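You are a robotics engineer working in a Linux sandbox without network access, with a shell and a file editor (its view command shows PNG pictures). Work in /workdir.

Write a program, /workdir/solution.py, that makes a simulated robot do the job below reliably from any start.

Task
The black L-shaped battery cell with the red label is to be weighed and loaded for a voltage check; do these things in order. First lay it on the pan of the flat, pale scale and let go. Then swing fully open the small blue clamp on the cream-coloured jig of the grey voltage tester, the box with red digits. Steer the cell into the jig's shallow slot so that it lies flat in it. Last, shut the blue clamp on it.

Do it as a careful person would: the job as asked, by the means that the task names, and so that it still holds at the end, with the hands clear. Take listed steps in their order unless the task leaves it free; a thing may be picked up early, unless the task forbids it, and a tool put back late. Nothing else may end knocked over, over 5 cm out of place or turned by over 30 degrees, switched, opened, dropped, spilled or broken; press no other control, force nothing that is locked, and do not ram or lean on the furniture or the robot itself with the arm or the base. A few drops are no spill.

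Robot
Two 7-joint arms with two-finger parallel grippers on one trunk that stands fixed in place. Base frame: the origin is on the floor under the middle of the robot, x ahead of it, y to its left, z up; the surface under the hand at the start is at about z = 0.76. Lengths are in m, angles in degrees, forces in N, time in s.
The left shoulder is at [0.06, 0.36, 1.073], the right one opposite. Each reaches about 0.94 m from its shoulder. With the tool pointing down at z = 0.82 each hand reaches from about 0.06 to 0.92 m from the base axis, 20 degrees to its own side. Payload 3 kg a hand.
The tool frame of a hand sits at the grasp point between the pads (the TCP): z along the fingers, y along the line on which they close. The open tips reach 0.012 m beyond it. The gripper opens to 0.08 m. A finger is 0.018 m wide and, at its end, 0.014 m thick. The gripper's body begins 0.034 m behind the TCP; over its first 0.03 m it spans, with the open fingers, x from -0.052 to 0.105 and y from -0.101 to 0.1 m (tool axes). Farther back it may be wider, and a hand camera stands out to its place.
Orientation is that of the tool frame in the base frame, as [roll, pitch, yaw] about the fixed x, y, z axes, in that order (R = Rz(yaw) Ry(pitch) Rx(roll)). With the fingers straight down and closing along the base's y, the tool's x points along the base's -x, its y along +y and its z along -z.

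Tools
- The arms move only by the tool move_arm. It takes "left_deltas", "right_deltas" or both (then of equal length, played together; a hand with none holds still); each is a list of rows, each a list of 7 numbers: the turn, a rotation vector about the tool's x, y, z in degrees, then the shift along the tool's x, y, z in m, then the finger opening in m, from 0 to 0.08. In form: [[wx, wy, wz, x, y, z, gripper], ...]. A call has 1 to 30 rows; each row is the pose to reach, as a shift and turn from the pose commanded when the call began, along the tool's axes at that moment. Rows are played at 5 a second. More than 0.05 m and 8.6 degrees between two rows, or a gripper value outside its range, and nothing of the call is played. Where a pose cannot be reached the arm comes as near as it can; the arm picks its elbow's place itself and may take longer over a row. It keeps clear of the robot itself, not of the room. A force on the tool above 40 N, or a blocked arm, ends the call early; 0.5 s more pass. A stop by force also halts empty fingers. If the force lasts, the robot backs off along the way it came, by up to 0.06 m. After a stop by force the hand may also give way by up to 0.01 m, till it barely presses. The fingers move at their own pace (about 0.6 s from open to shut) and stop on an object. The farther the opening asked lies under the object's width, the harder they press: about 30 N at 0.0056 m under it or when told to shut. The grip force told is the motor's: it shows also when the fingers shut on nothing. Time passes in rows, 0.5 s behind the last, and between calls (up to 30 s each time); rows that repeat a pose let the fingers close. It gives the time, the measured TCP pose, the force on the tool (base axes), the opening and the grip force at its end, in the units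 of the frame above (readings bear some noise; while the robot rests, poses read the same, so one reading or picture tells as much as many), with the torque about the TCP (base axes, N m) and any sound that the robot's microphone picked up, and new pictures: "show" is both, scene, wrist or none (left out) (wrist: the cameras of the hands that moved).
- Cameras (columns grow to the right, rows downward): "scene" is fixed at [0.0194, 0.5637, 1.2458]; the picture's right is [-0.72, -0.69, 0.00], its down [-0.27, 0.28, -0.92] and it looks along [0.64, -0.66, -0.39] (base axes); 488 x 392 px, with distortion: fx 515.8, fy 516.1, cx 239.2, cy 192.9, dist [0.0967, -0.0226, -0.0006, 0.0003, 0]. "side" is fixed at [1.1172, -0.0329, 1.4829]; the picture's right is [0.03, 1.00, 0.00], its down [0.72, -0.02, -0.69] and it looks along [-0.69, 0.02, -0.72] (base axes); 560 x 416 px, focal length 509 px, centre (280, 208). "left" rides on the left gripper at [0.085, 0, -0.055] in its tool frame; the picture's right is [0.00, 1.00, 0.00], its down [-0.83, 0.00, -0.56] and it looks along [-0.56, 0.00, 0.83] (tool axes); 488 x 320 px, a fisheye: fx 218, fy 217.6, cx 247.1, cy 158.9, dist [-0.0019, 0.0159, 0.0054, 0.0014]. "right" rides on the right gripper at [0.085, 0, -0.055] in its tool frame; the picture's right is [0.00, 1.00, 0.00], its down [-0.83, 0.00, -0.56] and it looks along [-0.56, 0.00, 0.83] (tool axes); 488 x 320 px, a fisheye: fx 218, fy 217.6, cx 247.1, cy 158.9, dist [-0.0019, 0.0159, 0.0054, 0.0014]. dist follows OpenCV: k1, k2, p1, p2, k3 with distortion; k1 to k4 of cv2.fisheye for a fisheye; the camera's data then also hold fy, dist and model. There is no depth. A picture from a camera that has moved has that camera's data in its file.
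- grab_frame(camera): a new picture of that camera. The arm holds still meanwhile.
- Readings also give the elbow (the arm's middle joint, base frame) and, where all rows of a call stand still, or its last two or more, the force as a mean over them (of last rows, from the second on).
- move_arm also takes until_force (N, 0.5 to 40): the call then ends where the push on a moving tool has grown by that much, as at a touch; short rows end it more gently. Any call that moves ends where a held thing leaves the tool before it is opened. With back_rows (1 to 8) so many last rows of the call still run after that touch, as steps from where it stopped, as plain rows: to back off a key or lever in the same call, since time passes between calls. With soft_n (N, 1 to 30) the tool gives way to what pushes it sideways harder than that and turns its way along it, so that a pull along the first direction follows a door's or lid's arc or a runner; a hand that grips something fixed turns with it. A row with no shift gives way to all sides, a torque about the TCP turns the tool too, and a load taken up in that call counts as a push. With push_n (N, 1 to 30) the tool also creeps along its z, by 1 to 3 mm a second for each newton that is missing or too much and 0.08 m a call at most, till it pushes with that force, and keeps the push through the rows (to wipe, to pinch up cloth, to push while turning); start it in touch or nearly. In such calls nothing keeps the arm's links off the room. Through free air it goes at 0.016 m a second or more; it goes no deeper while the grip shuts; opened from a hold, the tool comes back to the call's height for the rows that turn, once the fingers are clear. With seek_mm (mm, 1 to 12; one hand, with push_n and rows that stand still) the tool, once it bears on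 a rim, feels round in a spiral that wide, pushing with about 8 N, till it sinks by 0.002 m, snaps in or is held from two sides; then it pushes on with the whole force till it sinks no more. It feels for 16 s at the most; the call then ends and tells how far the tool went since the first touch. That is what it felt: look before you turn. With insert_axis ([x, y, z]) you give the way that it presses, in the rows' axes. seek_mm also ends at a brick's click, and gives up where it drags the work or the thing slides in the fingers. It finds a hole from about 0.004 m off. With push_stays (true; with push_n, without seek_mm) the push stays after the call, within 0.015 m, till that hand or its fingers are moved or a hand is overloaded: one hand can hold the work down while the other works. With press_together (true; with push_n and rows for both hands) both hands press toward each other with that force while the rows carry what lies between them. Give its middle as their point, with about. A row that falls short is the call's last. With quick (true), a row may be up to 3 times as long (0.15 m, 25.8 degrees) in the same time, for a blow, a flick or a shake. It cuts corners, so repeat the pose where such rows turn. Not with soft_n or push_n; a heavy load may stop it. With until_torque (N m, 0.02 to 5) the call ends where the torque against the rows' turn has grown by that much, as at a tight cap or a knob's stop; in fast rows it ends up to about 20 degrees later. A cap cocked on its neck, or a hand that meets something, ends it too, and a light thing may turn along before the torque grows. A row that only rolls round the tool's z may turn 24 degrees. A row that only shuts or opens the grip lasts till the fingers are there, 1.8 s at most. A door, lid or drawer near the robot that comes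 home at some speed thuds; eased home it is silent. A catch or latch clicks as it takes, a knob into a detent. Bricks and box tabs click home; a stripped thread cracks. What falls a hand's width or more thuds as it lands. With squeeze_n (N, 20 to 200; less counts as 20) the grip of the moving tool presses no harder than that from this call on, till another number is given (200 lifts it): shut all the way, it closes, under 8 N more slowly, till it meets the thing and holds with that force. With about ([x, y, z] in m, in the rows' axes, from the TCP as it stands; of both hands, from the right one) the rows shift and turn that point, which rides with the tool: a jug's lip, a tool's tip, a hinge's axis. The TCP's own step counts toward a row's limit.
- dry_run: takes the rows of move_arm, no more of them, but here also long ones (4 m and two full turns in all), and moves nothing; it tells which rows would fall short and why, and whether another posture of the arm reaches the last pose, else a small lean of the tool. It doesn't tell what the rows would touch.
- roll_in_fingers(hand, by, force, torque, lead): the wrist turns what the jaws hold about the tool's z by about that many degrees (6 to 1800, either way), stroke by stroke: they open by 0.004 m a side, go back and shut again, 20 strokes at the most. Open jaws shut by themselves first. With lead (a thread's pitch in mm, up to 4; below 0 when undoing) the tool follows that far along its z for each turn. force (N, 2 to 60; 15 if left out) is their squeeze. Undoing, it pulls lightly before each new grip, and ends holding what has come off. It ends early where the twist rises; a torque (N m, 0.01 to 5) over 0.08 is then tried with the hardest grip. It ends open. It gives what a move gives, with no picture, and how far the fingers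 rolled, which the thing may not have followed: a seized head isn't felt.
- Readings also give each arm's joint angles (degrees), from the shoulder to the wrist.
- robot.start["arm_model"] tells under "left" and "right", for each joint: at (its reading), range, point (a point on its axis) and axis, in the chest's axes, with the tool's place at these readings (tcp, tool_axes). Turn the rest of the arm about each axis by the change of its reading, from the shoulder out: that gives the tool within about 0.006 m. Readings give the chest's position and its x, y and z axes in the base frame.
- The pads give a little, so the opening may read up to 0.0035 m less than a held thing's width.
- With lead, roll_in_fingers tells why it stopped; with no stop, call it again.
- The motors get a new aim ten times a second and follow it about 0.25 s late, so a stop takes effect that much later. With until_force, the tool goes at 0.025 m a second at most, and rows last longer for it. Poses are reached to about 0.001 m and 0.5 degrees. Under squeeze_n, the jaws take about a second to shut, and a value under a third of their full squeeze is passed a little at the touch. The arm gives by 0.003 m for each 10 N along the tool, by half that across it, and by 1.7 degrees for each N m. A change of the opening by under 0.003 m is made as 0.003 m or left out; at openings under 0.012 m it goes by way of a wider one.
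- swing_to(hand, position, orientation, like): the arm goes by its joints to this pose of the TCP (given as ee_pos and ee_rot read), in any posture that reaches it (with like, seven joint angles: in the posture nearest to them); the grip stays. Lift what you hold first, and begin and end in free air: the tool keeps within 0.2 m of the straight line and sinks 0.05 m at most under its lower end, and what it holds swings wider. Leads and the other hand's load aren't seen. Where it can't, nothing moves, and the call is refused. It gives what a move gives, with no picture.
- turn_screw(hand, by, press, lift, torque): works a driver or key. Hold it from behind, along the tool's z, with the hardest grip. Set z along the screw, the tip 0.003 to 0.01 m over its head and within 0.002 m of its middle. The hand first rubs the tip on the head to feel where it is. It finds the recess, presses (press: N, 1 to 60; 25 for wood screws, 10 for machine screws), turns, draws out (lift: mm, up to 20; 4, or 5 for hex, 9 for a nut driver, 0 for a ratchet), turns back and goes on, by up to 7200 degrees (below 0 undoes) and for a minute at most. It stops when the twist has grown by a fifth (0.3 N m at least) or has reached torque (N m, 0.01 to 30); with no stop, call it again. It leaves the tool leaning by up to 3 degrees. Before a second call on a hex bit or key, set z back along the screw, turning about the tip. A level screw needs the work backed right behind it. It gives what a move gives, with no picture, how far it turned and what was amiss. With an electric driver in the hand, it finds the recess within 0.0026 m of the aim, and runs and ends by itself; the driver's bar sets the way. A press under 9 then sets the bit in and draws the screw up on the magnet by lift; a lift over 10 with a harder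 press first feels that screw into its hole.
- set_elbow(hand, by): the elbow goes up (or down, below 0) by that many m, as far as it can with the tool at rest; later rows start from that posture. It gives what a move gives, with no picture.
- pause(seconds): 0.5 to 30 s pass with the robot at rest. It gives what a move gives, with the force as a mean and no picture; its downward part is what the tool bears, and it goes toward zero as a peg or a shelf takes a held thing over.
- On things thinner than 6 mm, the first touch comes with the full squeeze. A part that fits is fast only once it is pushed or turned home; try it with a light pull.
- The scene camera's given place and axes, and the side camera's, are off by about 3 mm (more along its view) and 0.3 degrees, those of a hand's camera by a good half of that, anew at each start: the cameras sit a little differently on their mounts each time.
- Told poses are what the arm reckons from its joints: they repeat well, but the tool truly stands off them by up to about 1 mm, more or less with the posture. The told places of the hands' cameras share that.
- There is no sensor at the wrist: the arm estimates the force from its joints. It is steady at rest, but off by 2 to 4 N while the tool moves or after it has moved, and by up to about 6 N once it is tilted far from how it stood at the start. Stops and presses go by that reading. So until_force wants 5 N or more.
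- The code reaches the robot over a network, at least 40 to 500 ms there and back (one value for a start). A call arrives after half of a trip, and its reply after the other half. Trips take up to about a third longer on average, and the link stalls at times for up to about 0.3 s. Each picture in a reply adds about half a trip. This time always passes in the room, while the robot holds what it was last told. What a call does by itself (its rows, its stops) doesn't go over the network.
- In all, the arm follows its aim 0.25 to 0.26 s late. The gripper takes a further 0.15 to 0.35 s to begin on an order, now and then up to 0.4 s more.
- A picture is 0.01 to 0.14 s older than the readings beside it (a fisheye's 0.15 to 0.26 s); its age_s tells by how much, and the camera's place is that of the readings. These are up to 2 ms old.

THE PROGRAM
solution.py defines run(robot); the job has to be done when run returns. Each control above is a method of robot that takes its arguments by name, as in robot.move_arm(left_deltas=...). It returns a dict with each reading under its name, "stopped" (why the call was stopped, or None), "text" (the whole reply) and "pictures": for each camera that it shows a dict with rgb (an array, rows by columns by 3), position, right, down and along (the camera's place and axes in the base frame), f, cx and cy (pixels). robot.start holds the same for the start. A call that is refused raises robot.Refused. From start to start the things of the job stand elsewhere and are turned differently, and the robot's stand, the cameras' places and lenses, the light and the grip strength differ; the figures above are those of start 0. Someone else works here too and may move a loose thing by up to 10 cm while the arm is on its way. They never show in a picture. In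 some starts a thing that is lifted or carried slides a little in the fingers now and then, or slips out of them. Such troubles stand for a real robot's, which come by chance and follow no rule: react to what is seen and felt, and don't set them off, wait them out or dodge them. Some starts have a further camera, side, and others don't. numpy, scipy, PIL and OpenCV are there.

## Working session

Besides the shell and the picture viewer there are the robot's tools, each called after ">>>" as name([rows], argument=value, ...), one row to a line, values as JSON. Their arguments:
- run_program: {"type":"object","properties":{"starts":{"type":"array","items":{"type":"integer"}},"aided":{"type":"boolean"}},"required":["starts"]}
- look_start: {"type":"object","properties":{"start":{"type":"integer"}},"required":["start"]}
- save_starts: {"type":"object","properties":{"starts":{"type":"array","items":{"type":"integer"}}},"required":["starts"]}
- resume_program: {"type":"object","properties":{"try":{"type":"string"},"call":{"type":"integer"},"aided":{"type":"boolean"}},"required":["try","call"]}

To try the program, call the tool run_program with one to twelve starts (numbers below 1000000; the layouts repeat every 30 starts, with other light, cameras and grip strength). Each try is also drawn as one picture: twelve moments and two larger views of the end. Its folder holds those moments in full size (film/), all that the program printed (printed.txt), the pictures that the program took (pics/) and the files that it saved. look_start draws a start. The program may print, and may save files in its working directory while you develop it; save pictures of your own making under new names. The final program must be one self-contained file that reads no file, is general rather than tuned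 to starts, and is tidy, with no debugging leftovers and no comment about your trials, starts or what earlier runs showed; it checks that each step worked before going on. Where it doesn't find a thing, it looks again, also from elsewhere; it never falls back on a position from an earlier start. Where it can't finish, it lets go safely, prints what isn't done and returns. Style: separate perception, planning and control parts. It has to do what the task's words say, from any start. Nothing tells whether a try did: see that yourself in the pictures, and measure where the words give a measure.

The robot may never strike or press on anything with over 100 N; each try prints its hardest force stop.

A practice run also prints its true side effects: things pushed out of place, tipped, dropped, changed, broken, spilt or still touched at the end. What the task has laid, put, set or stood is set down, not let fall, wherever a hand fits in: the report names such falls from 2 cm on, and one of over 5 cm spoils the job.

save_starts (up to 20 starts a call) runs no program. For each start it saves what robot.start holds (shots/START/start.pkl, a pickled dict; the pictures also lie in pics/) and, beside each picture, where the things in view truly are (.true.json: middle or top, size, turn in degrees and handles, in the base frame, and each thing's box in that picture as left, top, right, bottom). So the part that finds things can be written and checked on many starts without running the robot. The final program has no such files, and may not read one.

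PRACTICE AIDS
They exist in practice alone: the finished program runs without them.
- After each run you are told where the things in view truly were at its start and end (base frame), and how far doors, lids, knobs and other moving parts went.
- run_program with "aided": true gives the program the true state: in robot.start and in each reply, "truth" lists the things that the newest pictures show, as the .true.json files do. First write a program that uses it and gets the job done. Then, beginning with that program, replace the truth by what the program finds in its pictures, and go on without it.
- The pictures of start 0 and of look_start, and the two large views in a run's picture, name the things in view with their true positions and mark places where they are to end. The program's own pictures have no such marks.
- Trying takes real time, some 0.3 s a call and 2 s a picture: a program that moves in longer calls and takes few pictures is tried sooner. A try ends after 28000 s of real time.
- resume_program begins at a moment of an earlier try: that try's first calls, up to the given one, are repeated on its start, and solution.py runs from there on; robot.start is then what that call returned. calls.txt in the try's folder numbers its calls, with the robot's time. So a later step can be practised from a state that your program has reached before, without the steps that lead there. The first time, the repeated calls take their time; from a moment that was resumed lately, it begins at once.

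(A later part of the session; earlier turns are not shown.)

```bash
cd /workdir; python3 dev/summ.py runs/018_start29; ls runs/018_start29; cat runs/018_start29/log.txt | head -150
```

```text
018_start29 SURVEY swing swing swing gR0 swing swing pick- g0 swing pick+ aside low0.23 gR1 swing swing pick+ low-0.7 
  == PLACED 0.32 0.35 -20 SURVEY swing swing swing gR0 swing swing pick+ aside low-0.5 g0 swing pick+ 
  == FETCHED [9.8 12.5 -12.8 y-0.3 t0.4] aside low-0.1 gR1 swing pick+ low-1.9 
  == PLACED 0.31 0.28 120 <['right hand out of reach, approached as far as the arm can: row 1 (ro> <['right hand out of reach, approached as far as the arm can: row 1 (ro> <['right hand out of reach, approached as far as the arm can: row 1 (ro> <['right hand out of reach, approached as far as the arm can: row 1 (ro> <['right hand out of reach, approached as far as the arm can: row 1 (ro> <['right hand out of reach, approached as far as the arm can: row 1 (ro> SURVEY <['right hand out of reach, approached as far as the arm can: row 1 (ro> <['right hand out of reach, approached as far as the arm can: row 1 (ro> <['right hand out of reach, approached as far as the arm can: row 1 (ro> <['right hand out of reach, approached as far as the arm can: row 1 (ro> <['right hand out of reach, approached as far as the arm can: row 1 (ro> <['right hand out of reach, approached as far as the arm can: row 1 (ro> <['right hand out of reach, approached as far as the arm can: row 1 (ro> <['right hand out of reach, approached as far as the arm can: row 1 (ro> <['right hand out of reach, approached as far as the arm can: row 1 (ro> swing gR0 swing <['right hand out of reach, approached as far as the arm can: row 1 (ro> <['right hand out of reach, approached as far as the arm can: row 1 (ro> <['right hand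 out of reach, approached as far as the arm can: row 1 (ro> pick- gR0 <['right hand out of reach, approached as far as the arm can: row 1 (ro> <['right hand out of reach, approached as far as the arm can: row 1 (ro> <['right hand out of reach, approached as far as the arm can: row 1 (ro> pick- gR0 <['right hand out of reach, approached as far as the arm can: row 1 (ro> <['right hand out of reach, approached as far as the arm can: row 1 (ro> <['right hand out of reach, approached as far as the arm can: row 1 (ro> pick- gR0 <['right hand out of reach, approached as far as the arm can: row 1 (ro> <['right hand out of reach, approached as far as the arm can: row 1 (ro> <['right hand out of reach, approached as far as the arm can: row 1 (ro> pick- gR2 <['right hand out of reach, approached as far as the arm can: row 1 (ro> <['right hand out of reach, approached as far as the arm can: row 1 (ro> <['right hand out of reach, approached as far as the arm can: row 1 (ro> pick- gR3 <['right hand out of reach, approached as far as the arm can: row 1 (ro> <['right hand out of reach, approached as far as the arm can: row 1 (ro> <['right hand out of reach, approached as far as the arm can: row 1 (ro> pick- gR0 <['right hand out of reach, approached as far as the arm can: row 1 (ro> <['right hand out of reach, approached as far as the arm can: row 1 (ro> <['right hand out of reach, approached as far as the arm can: row 1 (ro> pick- gR2 <['right hand out of reach, approached as far as the arm can: row 1 (ro> <['right hand out of reach, approached as far as the arm can: row 1 (ro> <['right hand out of reach, approached as far as the arm can: row 1 (ro> pick- gR3 <['right hand out of reach, approached as far as the arm can: row 1 (ro> <['right hand out of reach, approached as far as the arm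 can: row 1 (ro> <['right hand out of reach, approached as far as the arm can: row 1 (ro> pick- gR0 <['right hand out of reach, approached as far as the arm can: row 1 (ro> <['right hand out of reach, approached as far as the arm can: row 1 (ro> <['right hand out of reach, approached as far as the arm can: row 1 (ro> pick- gR2 <['right hand out of reach, approached as far as the arm can: row 1 (ro> <['right hand out of reach, approached as far as the arm can: row 1 (ro> <['right hand out of reach, approached as far as the arm can: row 1 (ro> pick- gR3 <['right hand out of reach, approached as far as the arm can: row 1 (ro> <['right hand out of reach, approached as far as the arm can: row 1 (ro> <['right hand out of reach, approached as far as the arm can: row 1 (ro> pick- gR0 <['right hand out of reach, approached as far as the arm can: row 1 (ro> <['right hand out of reach, approached as far as the arm can: row 1 (ro> <['right hand out of reach, approached as far as the arm can: row 1 (ro> pick- gR2 <['right hand out of reach, approached as far as the arm can: row 1 (ro> <['right hand out of reach, approached as far as the arm can: row 1 (ro> <['right hand out of reach, approached as far as the arm can: row 1 (ro> pick- gR3 <['right hand out of reach, approached as far as the arm can: row 1 (ro> <['right hand out of reach, approached as far as the arm can: row 1 (ro> <['right hand out of reach, approached as far as the arm can: row 1 (ro> pick- gR0 <['right hand out of reach, approached as far as the arm can: row 1 (ro> <['right hand out of reach, approached as far as the arm can: row 1 (ro> <['right hand out of reach, approached as far as the arm can: row 1 (ro> pick- gR2 <['right hand out of reach, approached as far as the arm can: row 1 (ro> <['right hand out of reach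, approached as far as the arm can: row 1 (ro> <['right hand out of reach, approached as far as the arm can: row 1 (ro> pick- gR3 <['right hand out of reach, approached as far as the arm can: row 1 (ro> <['right hand out of reach, approached as far as the arm can: row 1 (ro> <['right hand out of reach, approached as far as the arm can: row 1 (ro> pick- gR0 <['right hand out of reach, approached as far as the arm can: row 1 (ro> <['right hand out of reach, approached as far as the arm can: row 1 (ro> <['right hand out of reach, approached as far as the arm can: row 1 (ro> pick- gR2 <['right hand out of reach, approached as far as the arm can: row 1 (ro> <['right hand out of reach, approached as far as the arm can: row 1 (ro> <['right hand out of reach, approached as far as the arm can: row 1 (ro> pick-
calls.txt
film
film.png
log.txt
pics
printed.txt
solution.py
views.pkl
> survey
   #1 t3.3 l n13 g0.08  [ 359.6  620.2 1100.2] [-179.9    0.   179.9] F [ 0.4 -1.5  0.5] op 0.0801 0.1 q [-10 -32 -27 142 -15  68 -28]  
   #2 t5.3 l SWING [-41. -28.   0. 142.   0.  68. -42.] [ 359.6  620.1 1100. ] q [-42 -28   1 142   1  66 -42] 
   #3 t7.0 r n4 g0.08  [ 449.9 -199.3 1080.1] [180.  -20.2 180. ] F [-2.3  0.1 -0.5] op 0.0801 0.0 q [ 12 -10   7 126   8  83  16]  
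   #4 look right v0 [450.0 -199.4 1080.0 y-0.0 t20.2] TRUE [0.321, 0.251, 0.762] y-155.0 t0
< measure_mount -> [ 2.2 -0.4 -0.9] (0.1s)
   #5 t10.3 r n5 g0.08  [ 479.8 -200.6 1080.6] [ 179.9    3.3 -180. ] F [ 0.3  0.6 -0.3] op 0.0801 0.0 q [ 11 -19   9 138   2  58  19]  
   #6 look right v1 [479.7 -200.6 1080.5 y0.0 t3.2] TRUE [0.321, 0.251, 0.762] y-155.0 t0
< measure_mount -> [ 2.8 -0.4 -0.8] (0.1s)
   #7 t15.0 r n12 g0.08  [ 360.4 -619.8 1100.8] [ 180.    0. -180.] F [-1.2  0.  -0.6] op 0.0801 0.1 q [-10 -32 -27 142 -15  68 -28]  
   #8 t17.0 r SWING [-41. -28.   0. 142.   0.  68. -43.] [ 360.6 -619.3 1100.9] q [-43 -28   2 142   1  66 -42] 
   #9 t18.3 r n2 g0.08  [ 359.7 -619.8 1100. ] [ 180.     0.  -179.9] F [-1.  0. -1.] op 0.0801 0.1 q [-43 -28   2 142   1  66 -42]  
   #10 t21.5 l n12 g0.08  [ 450.4  199.6 1080.2] [ 179.9  -20.1 -179.7] F [-2.7 -2.6  1.2] op 0.0801 0.2 q [-25 -14  41 126  14  84  10]  
   #11 t24.0 l SWING [ 22. -10.   0. 126.   0.  84.  22.] [ 450.7  199.7 1080.2] q [ 23 -10  -4 126   6  83  18] 
   #12 look left v2 [450.7 199.7 1080.3 y0.0 t20.1] TRUE [0.321, 0.251, 0.762] y-155.0 t0
< measure_mount -> [ 1.2 -1.3 -1.3] (0.1s)
   #13 t27.2 l n5 g0.08  [ 479.8  199.7 1079.9] [ 179.8    3.2 -179.9] F [-3.3 -0.9 -1.6] op 0.0801 0.0 q [ 22 -19   0 138  -2  58  22]  
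   #14 look left v3 [479.9 199.7 1079.9 y0.1 t3.2] TRUE [0.321, 0.251, 0.762] y-155.0 t0
< measure_mount -> [ 1.  -1.2 -1.4] (0.1s)
< find scale 18 -> [647.1 274.2 778.0 y-0.1 t0.0] (2.8s)
< find jig 17.6 -> [598.8 -81.1 777.2 y0.0 t0.0] (3.6s)
< find cell 18 -> [322.9 246.1 777.9 y-154.7 t0.0] (6.7s)
< find cell 0 -> [320.2 250.2 759.8 y-155.3 t0.0] (6.6s)
< find_cell [647.1 274.2 778.0 y-0.1 t0.0] [598.8 -81.1 777.2 y0.0 t0.0] -> [320.2 250.2 759.8 y-155.3 t0.0] (13.3s)
< survey -> None (20.6s)
> pick
< choose_grip [320.2 250.2 759.8 y-155.3 t0.0] -> R0
   #15 t51.9 l n12 g0.08  [ 358.5  620.3 1099.9] [-179.9    0.  -180. ] F [-0.5 -1.8 -0.4] op 0.0801 0.2 q [  0 -35 -36 142 -21  70 -23]  
   #16 t53.2 l n2 g0.08  [ 360.   619.9 1100. ] [-179.9    0.  -180. ] F [-1.6 -1.4 -0.1] op 0.0801 0.0 q [  1 -35 -36 141 -21  69 -22]  
   #17 t55.4 l SWING [-41. -28.   0. 141.   0.  69. -42.] [ 359.7  619.8 1100. ] q [-38 -28  -3 142  -2  66 -40] 
   #18 t61.1 r n24 g0.046  [ 332.4   88.4 1018.7] [179.6   0.  -16.2] F [-0.5 -0.3 -0.8] op 0.0458 0.1 q [  22    0   37  127    0   54 -105]  
   #19 t63.3 r n7 g0.046  [ 325.4  265.6 1000.8] [-179.8   -0.3   24.5] F [-0.3  0.2  0.1] op 0.0458 0.1 q [  35   32   40   92  -22   64 -125]  
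   #20 t64.6 r n2 g0.046  [ 323.4  264.7 1000. ] [-179.9    0.1   24.4] F [0.4 0.2 0.2] op 0.0458 0.0 q [  35   32   40   92  -22   64 -124]  
   #21 t66.1 r n3 g0.046  [ 322.9  264.5 1060.1] [-179.9    0.1   24.4] F [-0.7  0.2 -0.7] op 0.0458 0.0 q [  35   29   41   87  -20   71 -126]  
   #22 t68.4 r SWING [  67.   22.    0.   87.    0.   71. -140.] [ 322.9  264.7 1060.3] q [  69   24   -2   88    1   69 -138] 
   #23 t70.7 r n7 g0.046  [324.4 265.2 852. ] [179.8  -0.2  24.9] F [-1.9  0.5  0.5] op 0.0458 0.0 q [  68   38   -1   97    1   45 -138]  
   #24 look right v4 [324.3 265.3 852.2 y-155.1 t0.3] TRUE [0.321, 0.251, 0.762] y-155.0 t0
< track_lying_cell [320.2 250.2 759.8 y-155.3 t0.0] -> [321.1 252.6 759.6 y-155.3 t0.0] (0.7s)
   #25 t74.1 r n3 g0.046  [324.  267.8 797.2] [-179.9    0.    24.4] F [ 0.  -0.3  0.2] op 0.0458 0.1 q [  68   44    0   95    0   41 -138]  
   #26 look right v5 [324.0 267.7 797.2 y-155.6 t0.1] TRUE [0.377, 0.182, 0.762] y-148.0 t0
< track_lying_cell [321.1 252.6 759.6 y-155.3 t0.0] -> [376.5 183.7 759.6 y-147.4 t0.0] (1.0s)
< pick -> False (1.8s)
> pick
< choose_grip [376.5 183.7 759.6 y-147.4 t0.0] -> 0
   #27 t78.7 r n7 g0.08  [324.4 268.2 999.8] [-179.9    0.    24.4] F [0.2 1.  0.1] op 0.0801 0.1 q [  68   27   -1   92    1   61 -138]  
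   #28 t84.4 r n24 g0.08  [ 354.  -442.8 1080.4] [ 180.     0.1 -139.3] F [-1.2  1.6 -0.3] op 0.0801 0.1 q [ 11 -50 -24 157 -19  72 -39]  
   #29 t86.7 r n7 g0.08  [ 361.5 -619.9 1099.9] [-179.9   -0.1 -179.5] F [-0.9  1.4 -0.8] op 0.0801 0.0 q [ -2 -34 -34 141 -20  69 -24]  
   #30 t88.0 r n2 g0.08  [ 359.5 -619.8 1100. ] [-179.8   -0.1  179.7] F [-0.5  0.2 -0.8] op 0.0801 0.0 q [ -2 -34 -34 142 -20  69 -23]  
   #31 t90.2 r SWING [-41. -28.   0. 142.   0.  69. -43.] [ 359.3 -619.9 1100.1] q [-43 -28   2 142   1  66 -42] 
   #32 t95.7 l n23 g0.046  [ 379.1  198.9 1001. ] [179.8  -0.1  32.7] F [-0.6 -0.8 -0.4] op 0.0458 0.0 q [  22  -29    5  158    3   50 -123]  
   #33 t97.0 l n2 g0.046  [ 377.7  199.1 1000.1] [179.8   0.   32.8] F [-1.  -1.   0.4] op 0.0458 0.0 q [  22  -29    5  159    4   50 -123]  
   #34 t98.8 l n5 g0.046  [377.  199.5 852.2] [-179.7    0.    32.2] F [-2.2 -0.3  2.1] op 0.0458 0.0 q [  21   -4    6  164    1   20 -121]  
   #35 look left v6 [377.0 199.5 852.2 y-147.8 t0.3] TRUE [0.377, 0.182, 0.762] y-148.0 t0
< track_lying_cell [376.5 183.7 759.6 y-147.4 t0.0] -> [376.5 183.4 759.6 y-147.5 t0.0] (0.7s)
   #36 t102.3 l n3 g0.046  [377.6 199.1 797.1] [-180.     0.1   32.8] F [-1.3 -0.8  1.2] op 0.0458 0.2 q [  21    9    5  163   -4    8 -117]  
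   #37 look left v7 [377.7 199.1 797.2 y-147.2 t0.1] TRUE [0.377, 0.182, 0.762] y-148.0 t0
< track_lying_cell [376.5 183.4 759.6 y-147.5 t0.0] -> [375.9 182.8 759.6 y-147.4 t0.0] (0.8s)
   #38 t105.6 l n2 g0.046  [377.5 199.1 796.3] [179.9   0.1  32.2] F [-0.4  0.4  1.8] op 0.0458 0.1 q [  21    9    5  163   -5    8 -118]  
   #39 t109.5 l n19 g0.046 {'until_force': 6} [377.4 198.5 772.3] [180.    0.1  32.8] F [-0.8 -0.6  0.1] op 0.0458 0.1 q [  23   15    2  161   -7    4 -115] row 15 (left hand): F changed by as much as  
   #40 t110.8 l n2 g0.046  [377.4 198.4 772.3] [180.    0.1  32.8] F [-0.9 -0.6  0.1] op 0.0458 0.1 q [  23   15    2  161   -7    4 -115]  
   #41 t113.3 l n5 g0.0 {'squeeze_n': 25} [377.3 198.5 772.5] [-179.9    0.1   32.8] F [-1.9 -0.5 -0.4] op 0.035 22.0 q [  23   15    2  161   -7    4 -115]  
   #42 t115.0 l n4 g0.0  [376.4 198.3 804.6] [-179.9    0.1   32.8] F [-2.  -1.6 -0.5] op 0.035 22.4 q [  20    7    6  163   -4   10 -117]  
   #43 look left v8 [376.5 198.2 804.5 y-147.2 t0.1] TRUE [0.375, 0.183, 0.794] y-147.0 t0
< track held [373.9 183.4 791.7 y-147.2 t0.4] -> [373.9 183.4 791.6 y-147.2 t0.3] (0.3s)
< track_held_cell [9.7 12.4 -12.9 y-0.2 t0.1] -> [373.9 183.4 791.6 y-147.2 t0.3] (1.1s)
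< pick -> True (2.6s)
> put_aside
   #44 t120.7 l n12 g0.0  [364.6 204.1 804.8] [179.6  -0.1 108.8] F [-0.8 -1.  -0.2] op 0.035 22.5 q [ 34   6  -6 166   2   8 -45]  
   #45 look left v9 [364.5 204.1 804.7 y-71.0 t0.4] TRUE [0.379, 0.199, 0.794] y-71.0 t0
< track held [378.7 199.1 792.1 y-70.6 t0.5] -> [378.7 199.1 792.1 y-70.6 t0.5] (0.2s)
< track_held_cell [10.2 11.1 -12.9 y0.0 t0.3] -> [378.7 199.1 792.1 y-70.6 t0.5] (0.9s)
   #46 t127.7 l n22 g0.0 {'until_force': 6} [364.4 202.9 772.9] [179.8   0.3 108.6] F [-1.8 -0.7  1.7] op 0.035 22.0 q [ 29  14  -1 164   6   2 -48] row 19 (left hand): F changed by as much as  
< lower [378.0 198.0 760.0 y-71.0 t0.0] -> 0.2380216149370229 (0.0s)
   #47 t129.9 l n5 g0.046  [364.4 202.9 772.8] [179.8   0.3 108.6] F [-2.  -0.5  1.1] op 0.0458 0.1 q [ 29  14  -1 164   6   2 -48]  
   #48 t131.6 l n4 g0.046  [363.9 203.4 842.1] [179.8   0.3 108.6] F [-0.6 -1.9  0.1] op 0.0458 0.1 q [ 32  -3  -5 167  -1  16 -44]  
< put_aside -> True (1.0s)
> pick
< choose_grip [378.0 198.0 760.0 y-71.0 t0.0] -> R1
   #49 t133.5 l n5 g0.08  [ 364.1  203.8 1000.4] [179.8   0.3 108.6] F [-0.9 -1.4 -0.4] op 0.0801 0.1 q [ 31 -32  -4 161  -3  51 -42]  
   #50 t136.8 l n12 g0.08  [ 360.5  620.4 1098.7] [-179.8    0.   180. ] F [-0.8 -2.5 -1.2] op 0.0801 0.0 q [-11 -31 -27 142 -15  67 -28]  
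   #51 t138.7 l SWING [-41. -28.   0. 142.   0.  67. -42.] [ 360.6  620.4 1098.4] q [-39 -28  -1 142   0  65 -41] 
   #52 t140.0 l n2 g0.08  [ 359.8  619.6 1100.2] [-179.9    0.1  179.9] F [-0.7 -0.2 -0.4] op 0.0801 0.1 q [-39 -28  -2 142  -1  66 -40]  
   #53 t145.4 r n22 g0.046  [362.1 202.6 998.8] [180.    0.  -70.9] F [-0.8 -1.  -0.8] op 0.0458 0.1 q [ 17  29  51 102 -25  61 -31]  
   #54 t146.7 r n2 g0.046  [ 363.6  203.3 1000.6] [180.   0. -71.] F [-0.8 -1.  -1.4] op 0.0458 0.0 q [ 17  29  51 102 -25  62 -31]  
   #55 t148.1 r n3 g0.046  [ 363.4  203.  1060.2] [180.   0. -71.] F [-0.7  0.8 -1.4] op 0.0458 0.1 q [ 16  25  53  98 -22  68 -34]  
   #56 t150.7 r SWING [ 62.  15.   0.  98.   0.  68. -50.] [ 362.9  203.2 1060.1] q [ 60  16   2  98  -1  65 -47] 
   #57 t153.0 r n7 g0.046  [363.5 201.8 851.8] [179.9   0.  -71.1] F [-0.1  1.1 -0.5] op 0.0458 0.1 q [ 60  32   2 107  -2  41 -46]  
   #58 look right v10 [363.6 202.0 852.2 y108.9 t0.1] TRUE [0.379, 0.198, 0.762] y-71.0 t0
< track_lying_cell [378.0 198.0 760.0 y-71.0 t0.0] -> [379.8 198.1 759.0 y-71.4 t0.0] (0.8s)
   #59 t156.5 r n3 g0.046  [365.3 203.6 797. ] [-179.8    0.   -71.1] F [ 0.1 -0.6 -0.9] op 0.0458 0.0 q [ 60  39   2 106  -2  35 -46]  
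   #60 look right v11 [365.4 203.4 796.9 y108.9 t0.2] TRUE [0.379, 0.198, 0.762] y-71.0 t0
< track_lying_cell [379.8 198.1 759.0 y-71.4 t0.0] -> [379.7 198.3 759.1 y-71.3 t0.0] (1.8s)
   #61 t160.9 r n2 g0.046  [364.6 202.8 795.8] [-179.8    0.   -71.1] F [ 0.  -0.5 -1.1] op 0.0458 0.0 q [ 60  39   2 106  -2  35 -46]  
   #62 t164.8 r n18 g0.046 {'until_force': 6} [365.1 203.8 771.8] [179.9  -0.1 -71.4] F [-0.5 -0.5  0.4] op 0.0458 0.1 q [ 60  42   2 104  -2  34 -45] row 15 (right hand): F changed by as much as 
   #63 t166.0 r n2 g0.046  [365.2 203.9 771.8] [179.9  -0.1 -71.4] F [-0.4 -0.3  0.3] op 0.0458 0.1 q [ 60  42   2 104  -2  34 -45]  
   #64 t168.5 r n5 g0.0 {'squeeze_n': 25} [365.2 204.  771.9] [179.9  -0.1 -71.4] F [-0.3 -0.4  0.1] op 0.035 22.2 q [ 60  42   2 104  -2  34 -45]  
   #65 t170.2 r n4 g0.0  [365.  203.4 804.7] [179.9  -0.1 -71.4] F [-0.8 -0.7 -0.7] op 0.035 21.9 q [ 59  38   2 106  -3  37 -45]  
   #66 look right v12 [365.0 203.6 804.8 y108.6 t0.1] TRUE [0.381, 0.198, 0.795] y-72.0 t0
< track held [381.0 198.1 792.3 y-72.1 t0.3] -> [381.0 198.0 792.4 y-72.1 t0.3] (0.2s)
< track_held_cell [-10.0 -11.9 -12.8 y-179.9 t0.1] -> [381.0 198.0 792.4 y-72.1 t0.3] (0.8s)
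< pick -> True (3.5s)
   #67 t174.9 r n9 g0.0  [380.2 261.4 803.8] [-179.9    0.1  -19.9] F [-0.3 -0.2 -1. ] op 0.035 22.1 q [ 52  47  13  90 -14  44 -90]  
   #68 t176.6 r n4 g0.0  [390.7 340.2 804.2] [-179.9    0.   -18.9] F [-0.7 -0.3 -0.2] op 0.035 21.9 q [ 57  63  13  60 -14  58 -91]  
   #69 t178.3 r n4 g0.0  [305.3 340.9 805.4] [179.8  -0.2 -19.3] F [-0.1 -0.2 -0.2] op 0.035 22.3 q [ 62  55  12  74 -13  52 -84]  
   #70 look right v13 [305.8 340.7 805.1 y160.6 t0.3] TRUE [0.32, 0.349, 0.795] y-20.0 t0
< track held [320.1 350.0 792.7 y-19.7 t0.6] -> [320.2 350.0 792.8 y-19.7 t0.6] (0.2s)
< track_held_cell [-10.4 -13.5 -12.4 y179.3 t0.3] -> [320.2 350.0 792.8 y-19.7 t0.6] (1.0s)
   #71 t185.7 r n23 g0.0 {'until_force': 6} [306.  341.  771.9] [179.9   0.  -19.5] F [ 0.2 -0.1  0.9] op 0.035 22.3 q [ 62  59  12  73 -13  50 -83] row 21 (right hand): F changed by as much as 
< lower [320.0 350.0 760.0 y-20.0 t0.0] -> -0.7667996670345234 (0.0s)
   #72 t187.7 r n5 g0.046  [306. 341. 772.] [179.9   0.  -19.5] F [ 0.2 -0.3  0.9] op 0.0462 0.0 q [ 62  59  12  73 -13  50 -83]  
   #73 t189.8 r n4 g0.046  [305.6 341.3 842.2] [-180.     0.   -19.5] F [-0.4 -0.7 -1.2] op 0.0462 0.1 q [ 50  55  29  74 -28  58 -76]  
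== PLACED 0.32 0.35 -20
   #74 t192.0 r n5 g0.046  [ 305.7  340.3 1000.1] [179.9   0.  -19.5] F [-1.2 -0.8 -0.2] op 0.0462 0.1 q [ 44  47  42  69 -30  74 -76]  
   #75 t197.7 r n24 g0.08  [ 355.7 -581.5 1091.6] [ 179.4   -0.2 -173.7] F [ 0.   1.1 -1. ] op 0.0801 0.1 q [-35 -32  -1 147   0  66 -43]  
   #76 t199.0 r n2 g0.08  [ 359.7 -620.4 1100.7] [-179.6    0.3 -179.8] F [ 0.   0.8 -0.2] op 0.0801 0.0 q [-38 -28  -3 143  -2  65 -40]  
> survey
   #77 t202.3 r n12 g0.08  [ 451.7 -200.  1079.8] [180.  -20.2 179.7] F [-1.1 -1.4 -0.4] op 0.0801 0.0 q [-19 -13  36 126  13  84  12]  
   #78 t203.6 r n2 g0.08  [ 450.4 -200.2 1079.8] [ 179.9  -20.1 -179.9] F [-1.  -1.5 -0.7] op 0.0801 0.0 q [-19 -13  36 126  13  84  11]  
   #79 t205.9 r SWING [ 22. -10.   0. 126.   0.  84.  20.] [ 450.4 -200.  1079.8] q [ 23 -10  -3 127   6  83  18] 
   #80 look right v14 [450.4 -200.1 1080.0 y0.1 t19.8] TRUE [0.32, 0.349, 0.762] y-20.0 t0
< measure_mount -> [ 2.4 -0.5 -0.8] (0.1s)
   #81 t209.2 r n5 g0.08  [ 480.2 -200.1 1079.9] [ 179.9    3.  -179.9] F [-0.9  0.  -0.1] op 0.0801 0.1 q [ 22 -19  -1 138  -1  58  22]  
   #82 look right v15 [480.2 -200.1 1079.8 y0.1 t2.9] TRUE [0.32, 0.349, 0.762] y-20.0 t0
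< measure_mount -> [ 2.9 -0.3 -0.7] (0.1s)
   #83 t213.8 r n12 g0.08  [ 358.1 -619.7 1099.7] [179.8  -0.2 179.8] F [-1.  -0.5  0. ] op 0.0801 0.0 q [  0 -35 -36 142 -21  70 -22]  
   #84 t215.1 r n2 g0.08  [ 360.5 -620.  1100.9] [-179.7    0.  -179.7] F [-0.6 -0.3 -0.2] op 0.0801 0.0 q [  1 -35 -36 141 -21  70 -23]  
   #85 t217.4 r SWING [-41. -28.   0. 141.   0.  70. -44.] [ 360.9 -620.  1101.4] q [-43 -28   2 142   1  66 -42] 
   #86 t218.7 r n2 g0.08  [ 359.3 -620.  1099.6] [-179.8    0.  -179.8] F [ 0.2 -0.7 -0.3] op 0.0801 0.1 q [-43 -28   2 142   1  65 -42]  
   #87 t221.9 l n12 g0.08  [ 449.2  199.7 1080.1] [ 180.   -20.1 -179.9] F [-1.1 -0.5  0.1] op 0.0801 0.1 q [-19 -13  36 126  13  84  11]  
   #88 t224.3 l SWING [ 22. -11.   0. 126.   0.  84.  21.] [ 449.   199.5 1080.3] q [ 23 -11  -4 127   6  83  18] 
   #89 t225.6 l n2 g0.08  [ 449.8  200.1 1080.5] [ 179.7  -20.1 -179.7] F [-2.2 -0.5  0.4] op 0.0801 0.2 q [ 23 -10  -3 126   6  83  18]  
   #90 look left v16 [449.8 200.1 1080.5 y0.2 t20.1] TRUE [0.32, 0.349, 0.762] y-20.0 t0
< measure_mount -> [ 1.1 -1.1 -1.2] (0.2s)
   #91 t228.9 l n5 g0.08  [ 480.6  200.1 1079.1] [-179.6    2.7  179.8] F [-2.5 -2.3 -0.7] op 0.0801 0.0 q [ 22 -19  -1 138  -1  58  21]  
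   #92 t230.2 l n2 g0.08  [ 479.6  199.5 1080.3] [-179.9    3.1  179.8] F [-1.4 -1.  -1. ] op 0.0801 0.0 q [ 22 -19  -1 138  -2  58  22]  
   #93 look left v17 [479.6 199.5 1080.3 y-0.2 t3.1] TRUE [0.32, 0.349, 0.762] y-20.0 t0
< measure_mount -> [ 1.2 -1.  -1.3] (0.2s)
< find scale 18 -> [648.0 273.7 777.7 y-0.0 t0.0] (2.6s)
< find jig 17.6 -> [599.4 -80.9 776.8 y0.1 t0.0] (3.9s)
< find cell 18 -> [322.2 323.6 777.9 y-20.6 t0.0] (6.1s)
< find cell 0 -> [319.1 349.1 760.0 y-18.7 t0.0] (6.5s)
< find_cell [648.0 273.7 777.7 y-0.0 t0.0] [599.4 -80.9 776.8 y0.1 t0.0] -> [319.1 349.1 760.0 y-18.7 t0.0] (12.7s)
< survey -> None (20.1s)
> pick
< choose_grip [319.1 349.1 760.0 y-18.7 t0.0] -> R0
   #94 t254.3 l n12 g0.08  [ 358.2  619.6 1101.5] [179.8   0.3 180. ] F [-2.4 -3.1  0.9] op 0.0801 0.1 q [  0 -36 -36 142 -22  70 -22]  
   #95 t255.6 l n2 g0.08  [ 360.1  619.9 1100.6] [-179.9   -0.1 -180. ] F [-1.9 -1.9  0. ] op 0.0801 0.1 q [  1 -35 -36 141 -21  70 -22]  
   #96 t257.8 l SWING [-41. -28.   0. 141.   0.  70. -42.] [ 359.6  619.9 1100.8] q [-38 -28  -3 142  -2  66 -40] 
   #97 t263.7 r n24 g0.046  [ 310.4  302.1 1004.7] [-179.9    0.   161.8] F [-0.4 -0.2  0. ] op 0.0458 0.1 q [-66 -54 112  80  50  79  63]  
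   #98 t264.9 r n2 g0.046  [ 305.9  340.1 1000.5] [180.    0.  161.3] F [-0.5 -0.2 -0.5] op 0.0458 0.0 q [-73 -58 115  68  51  82  68]  
```

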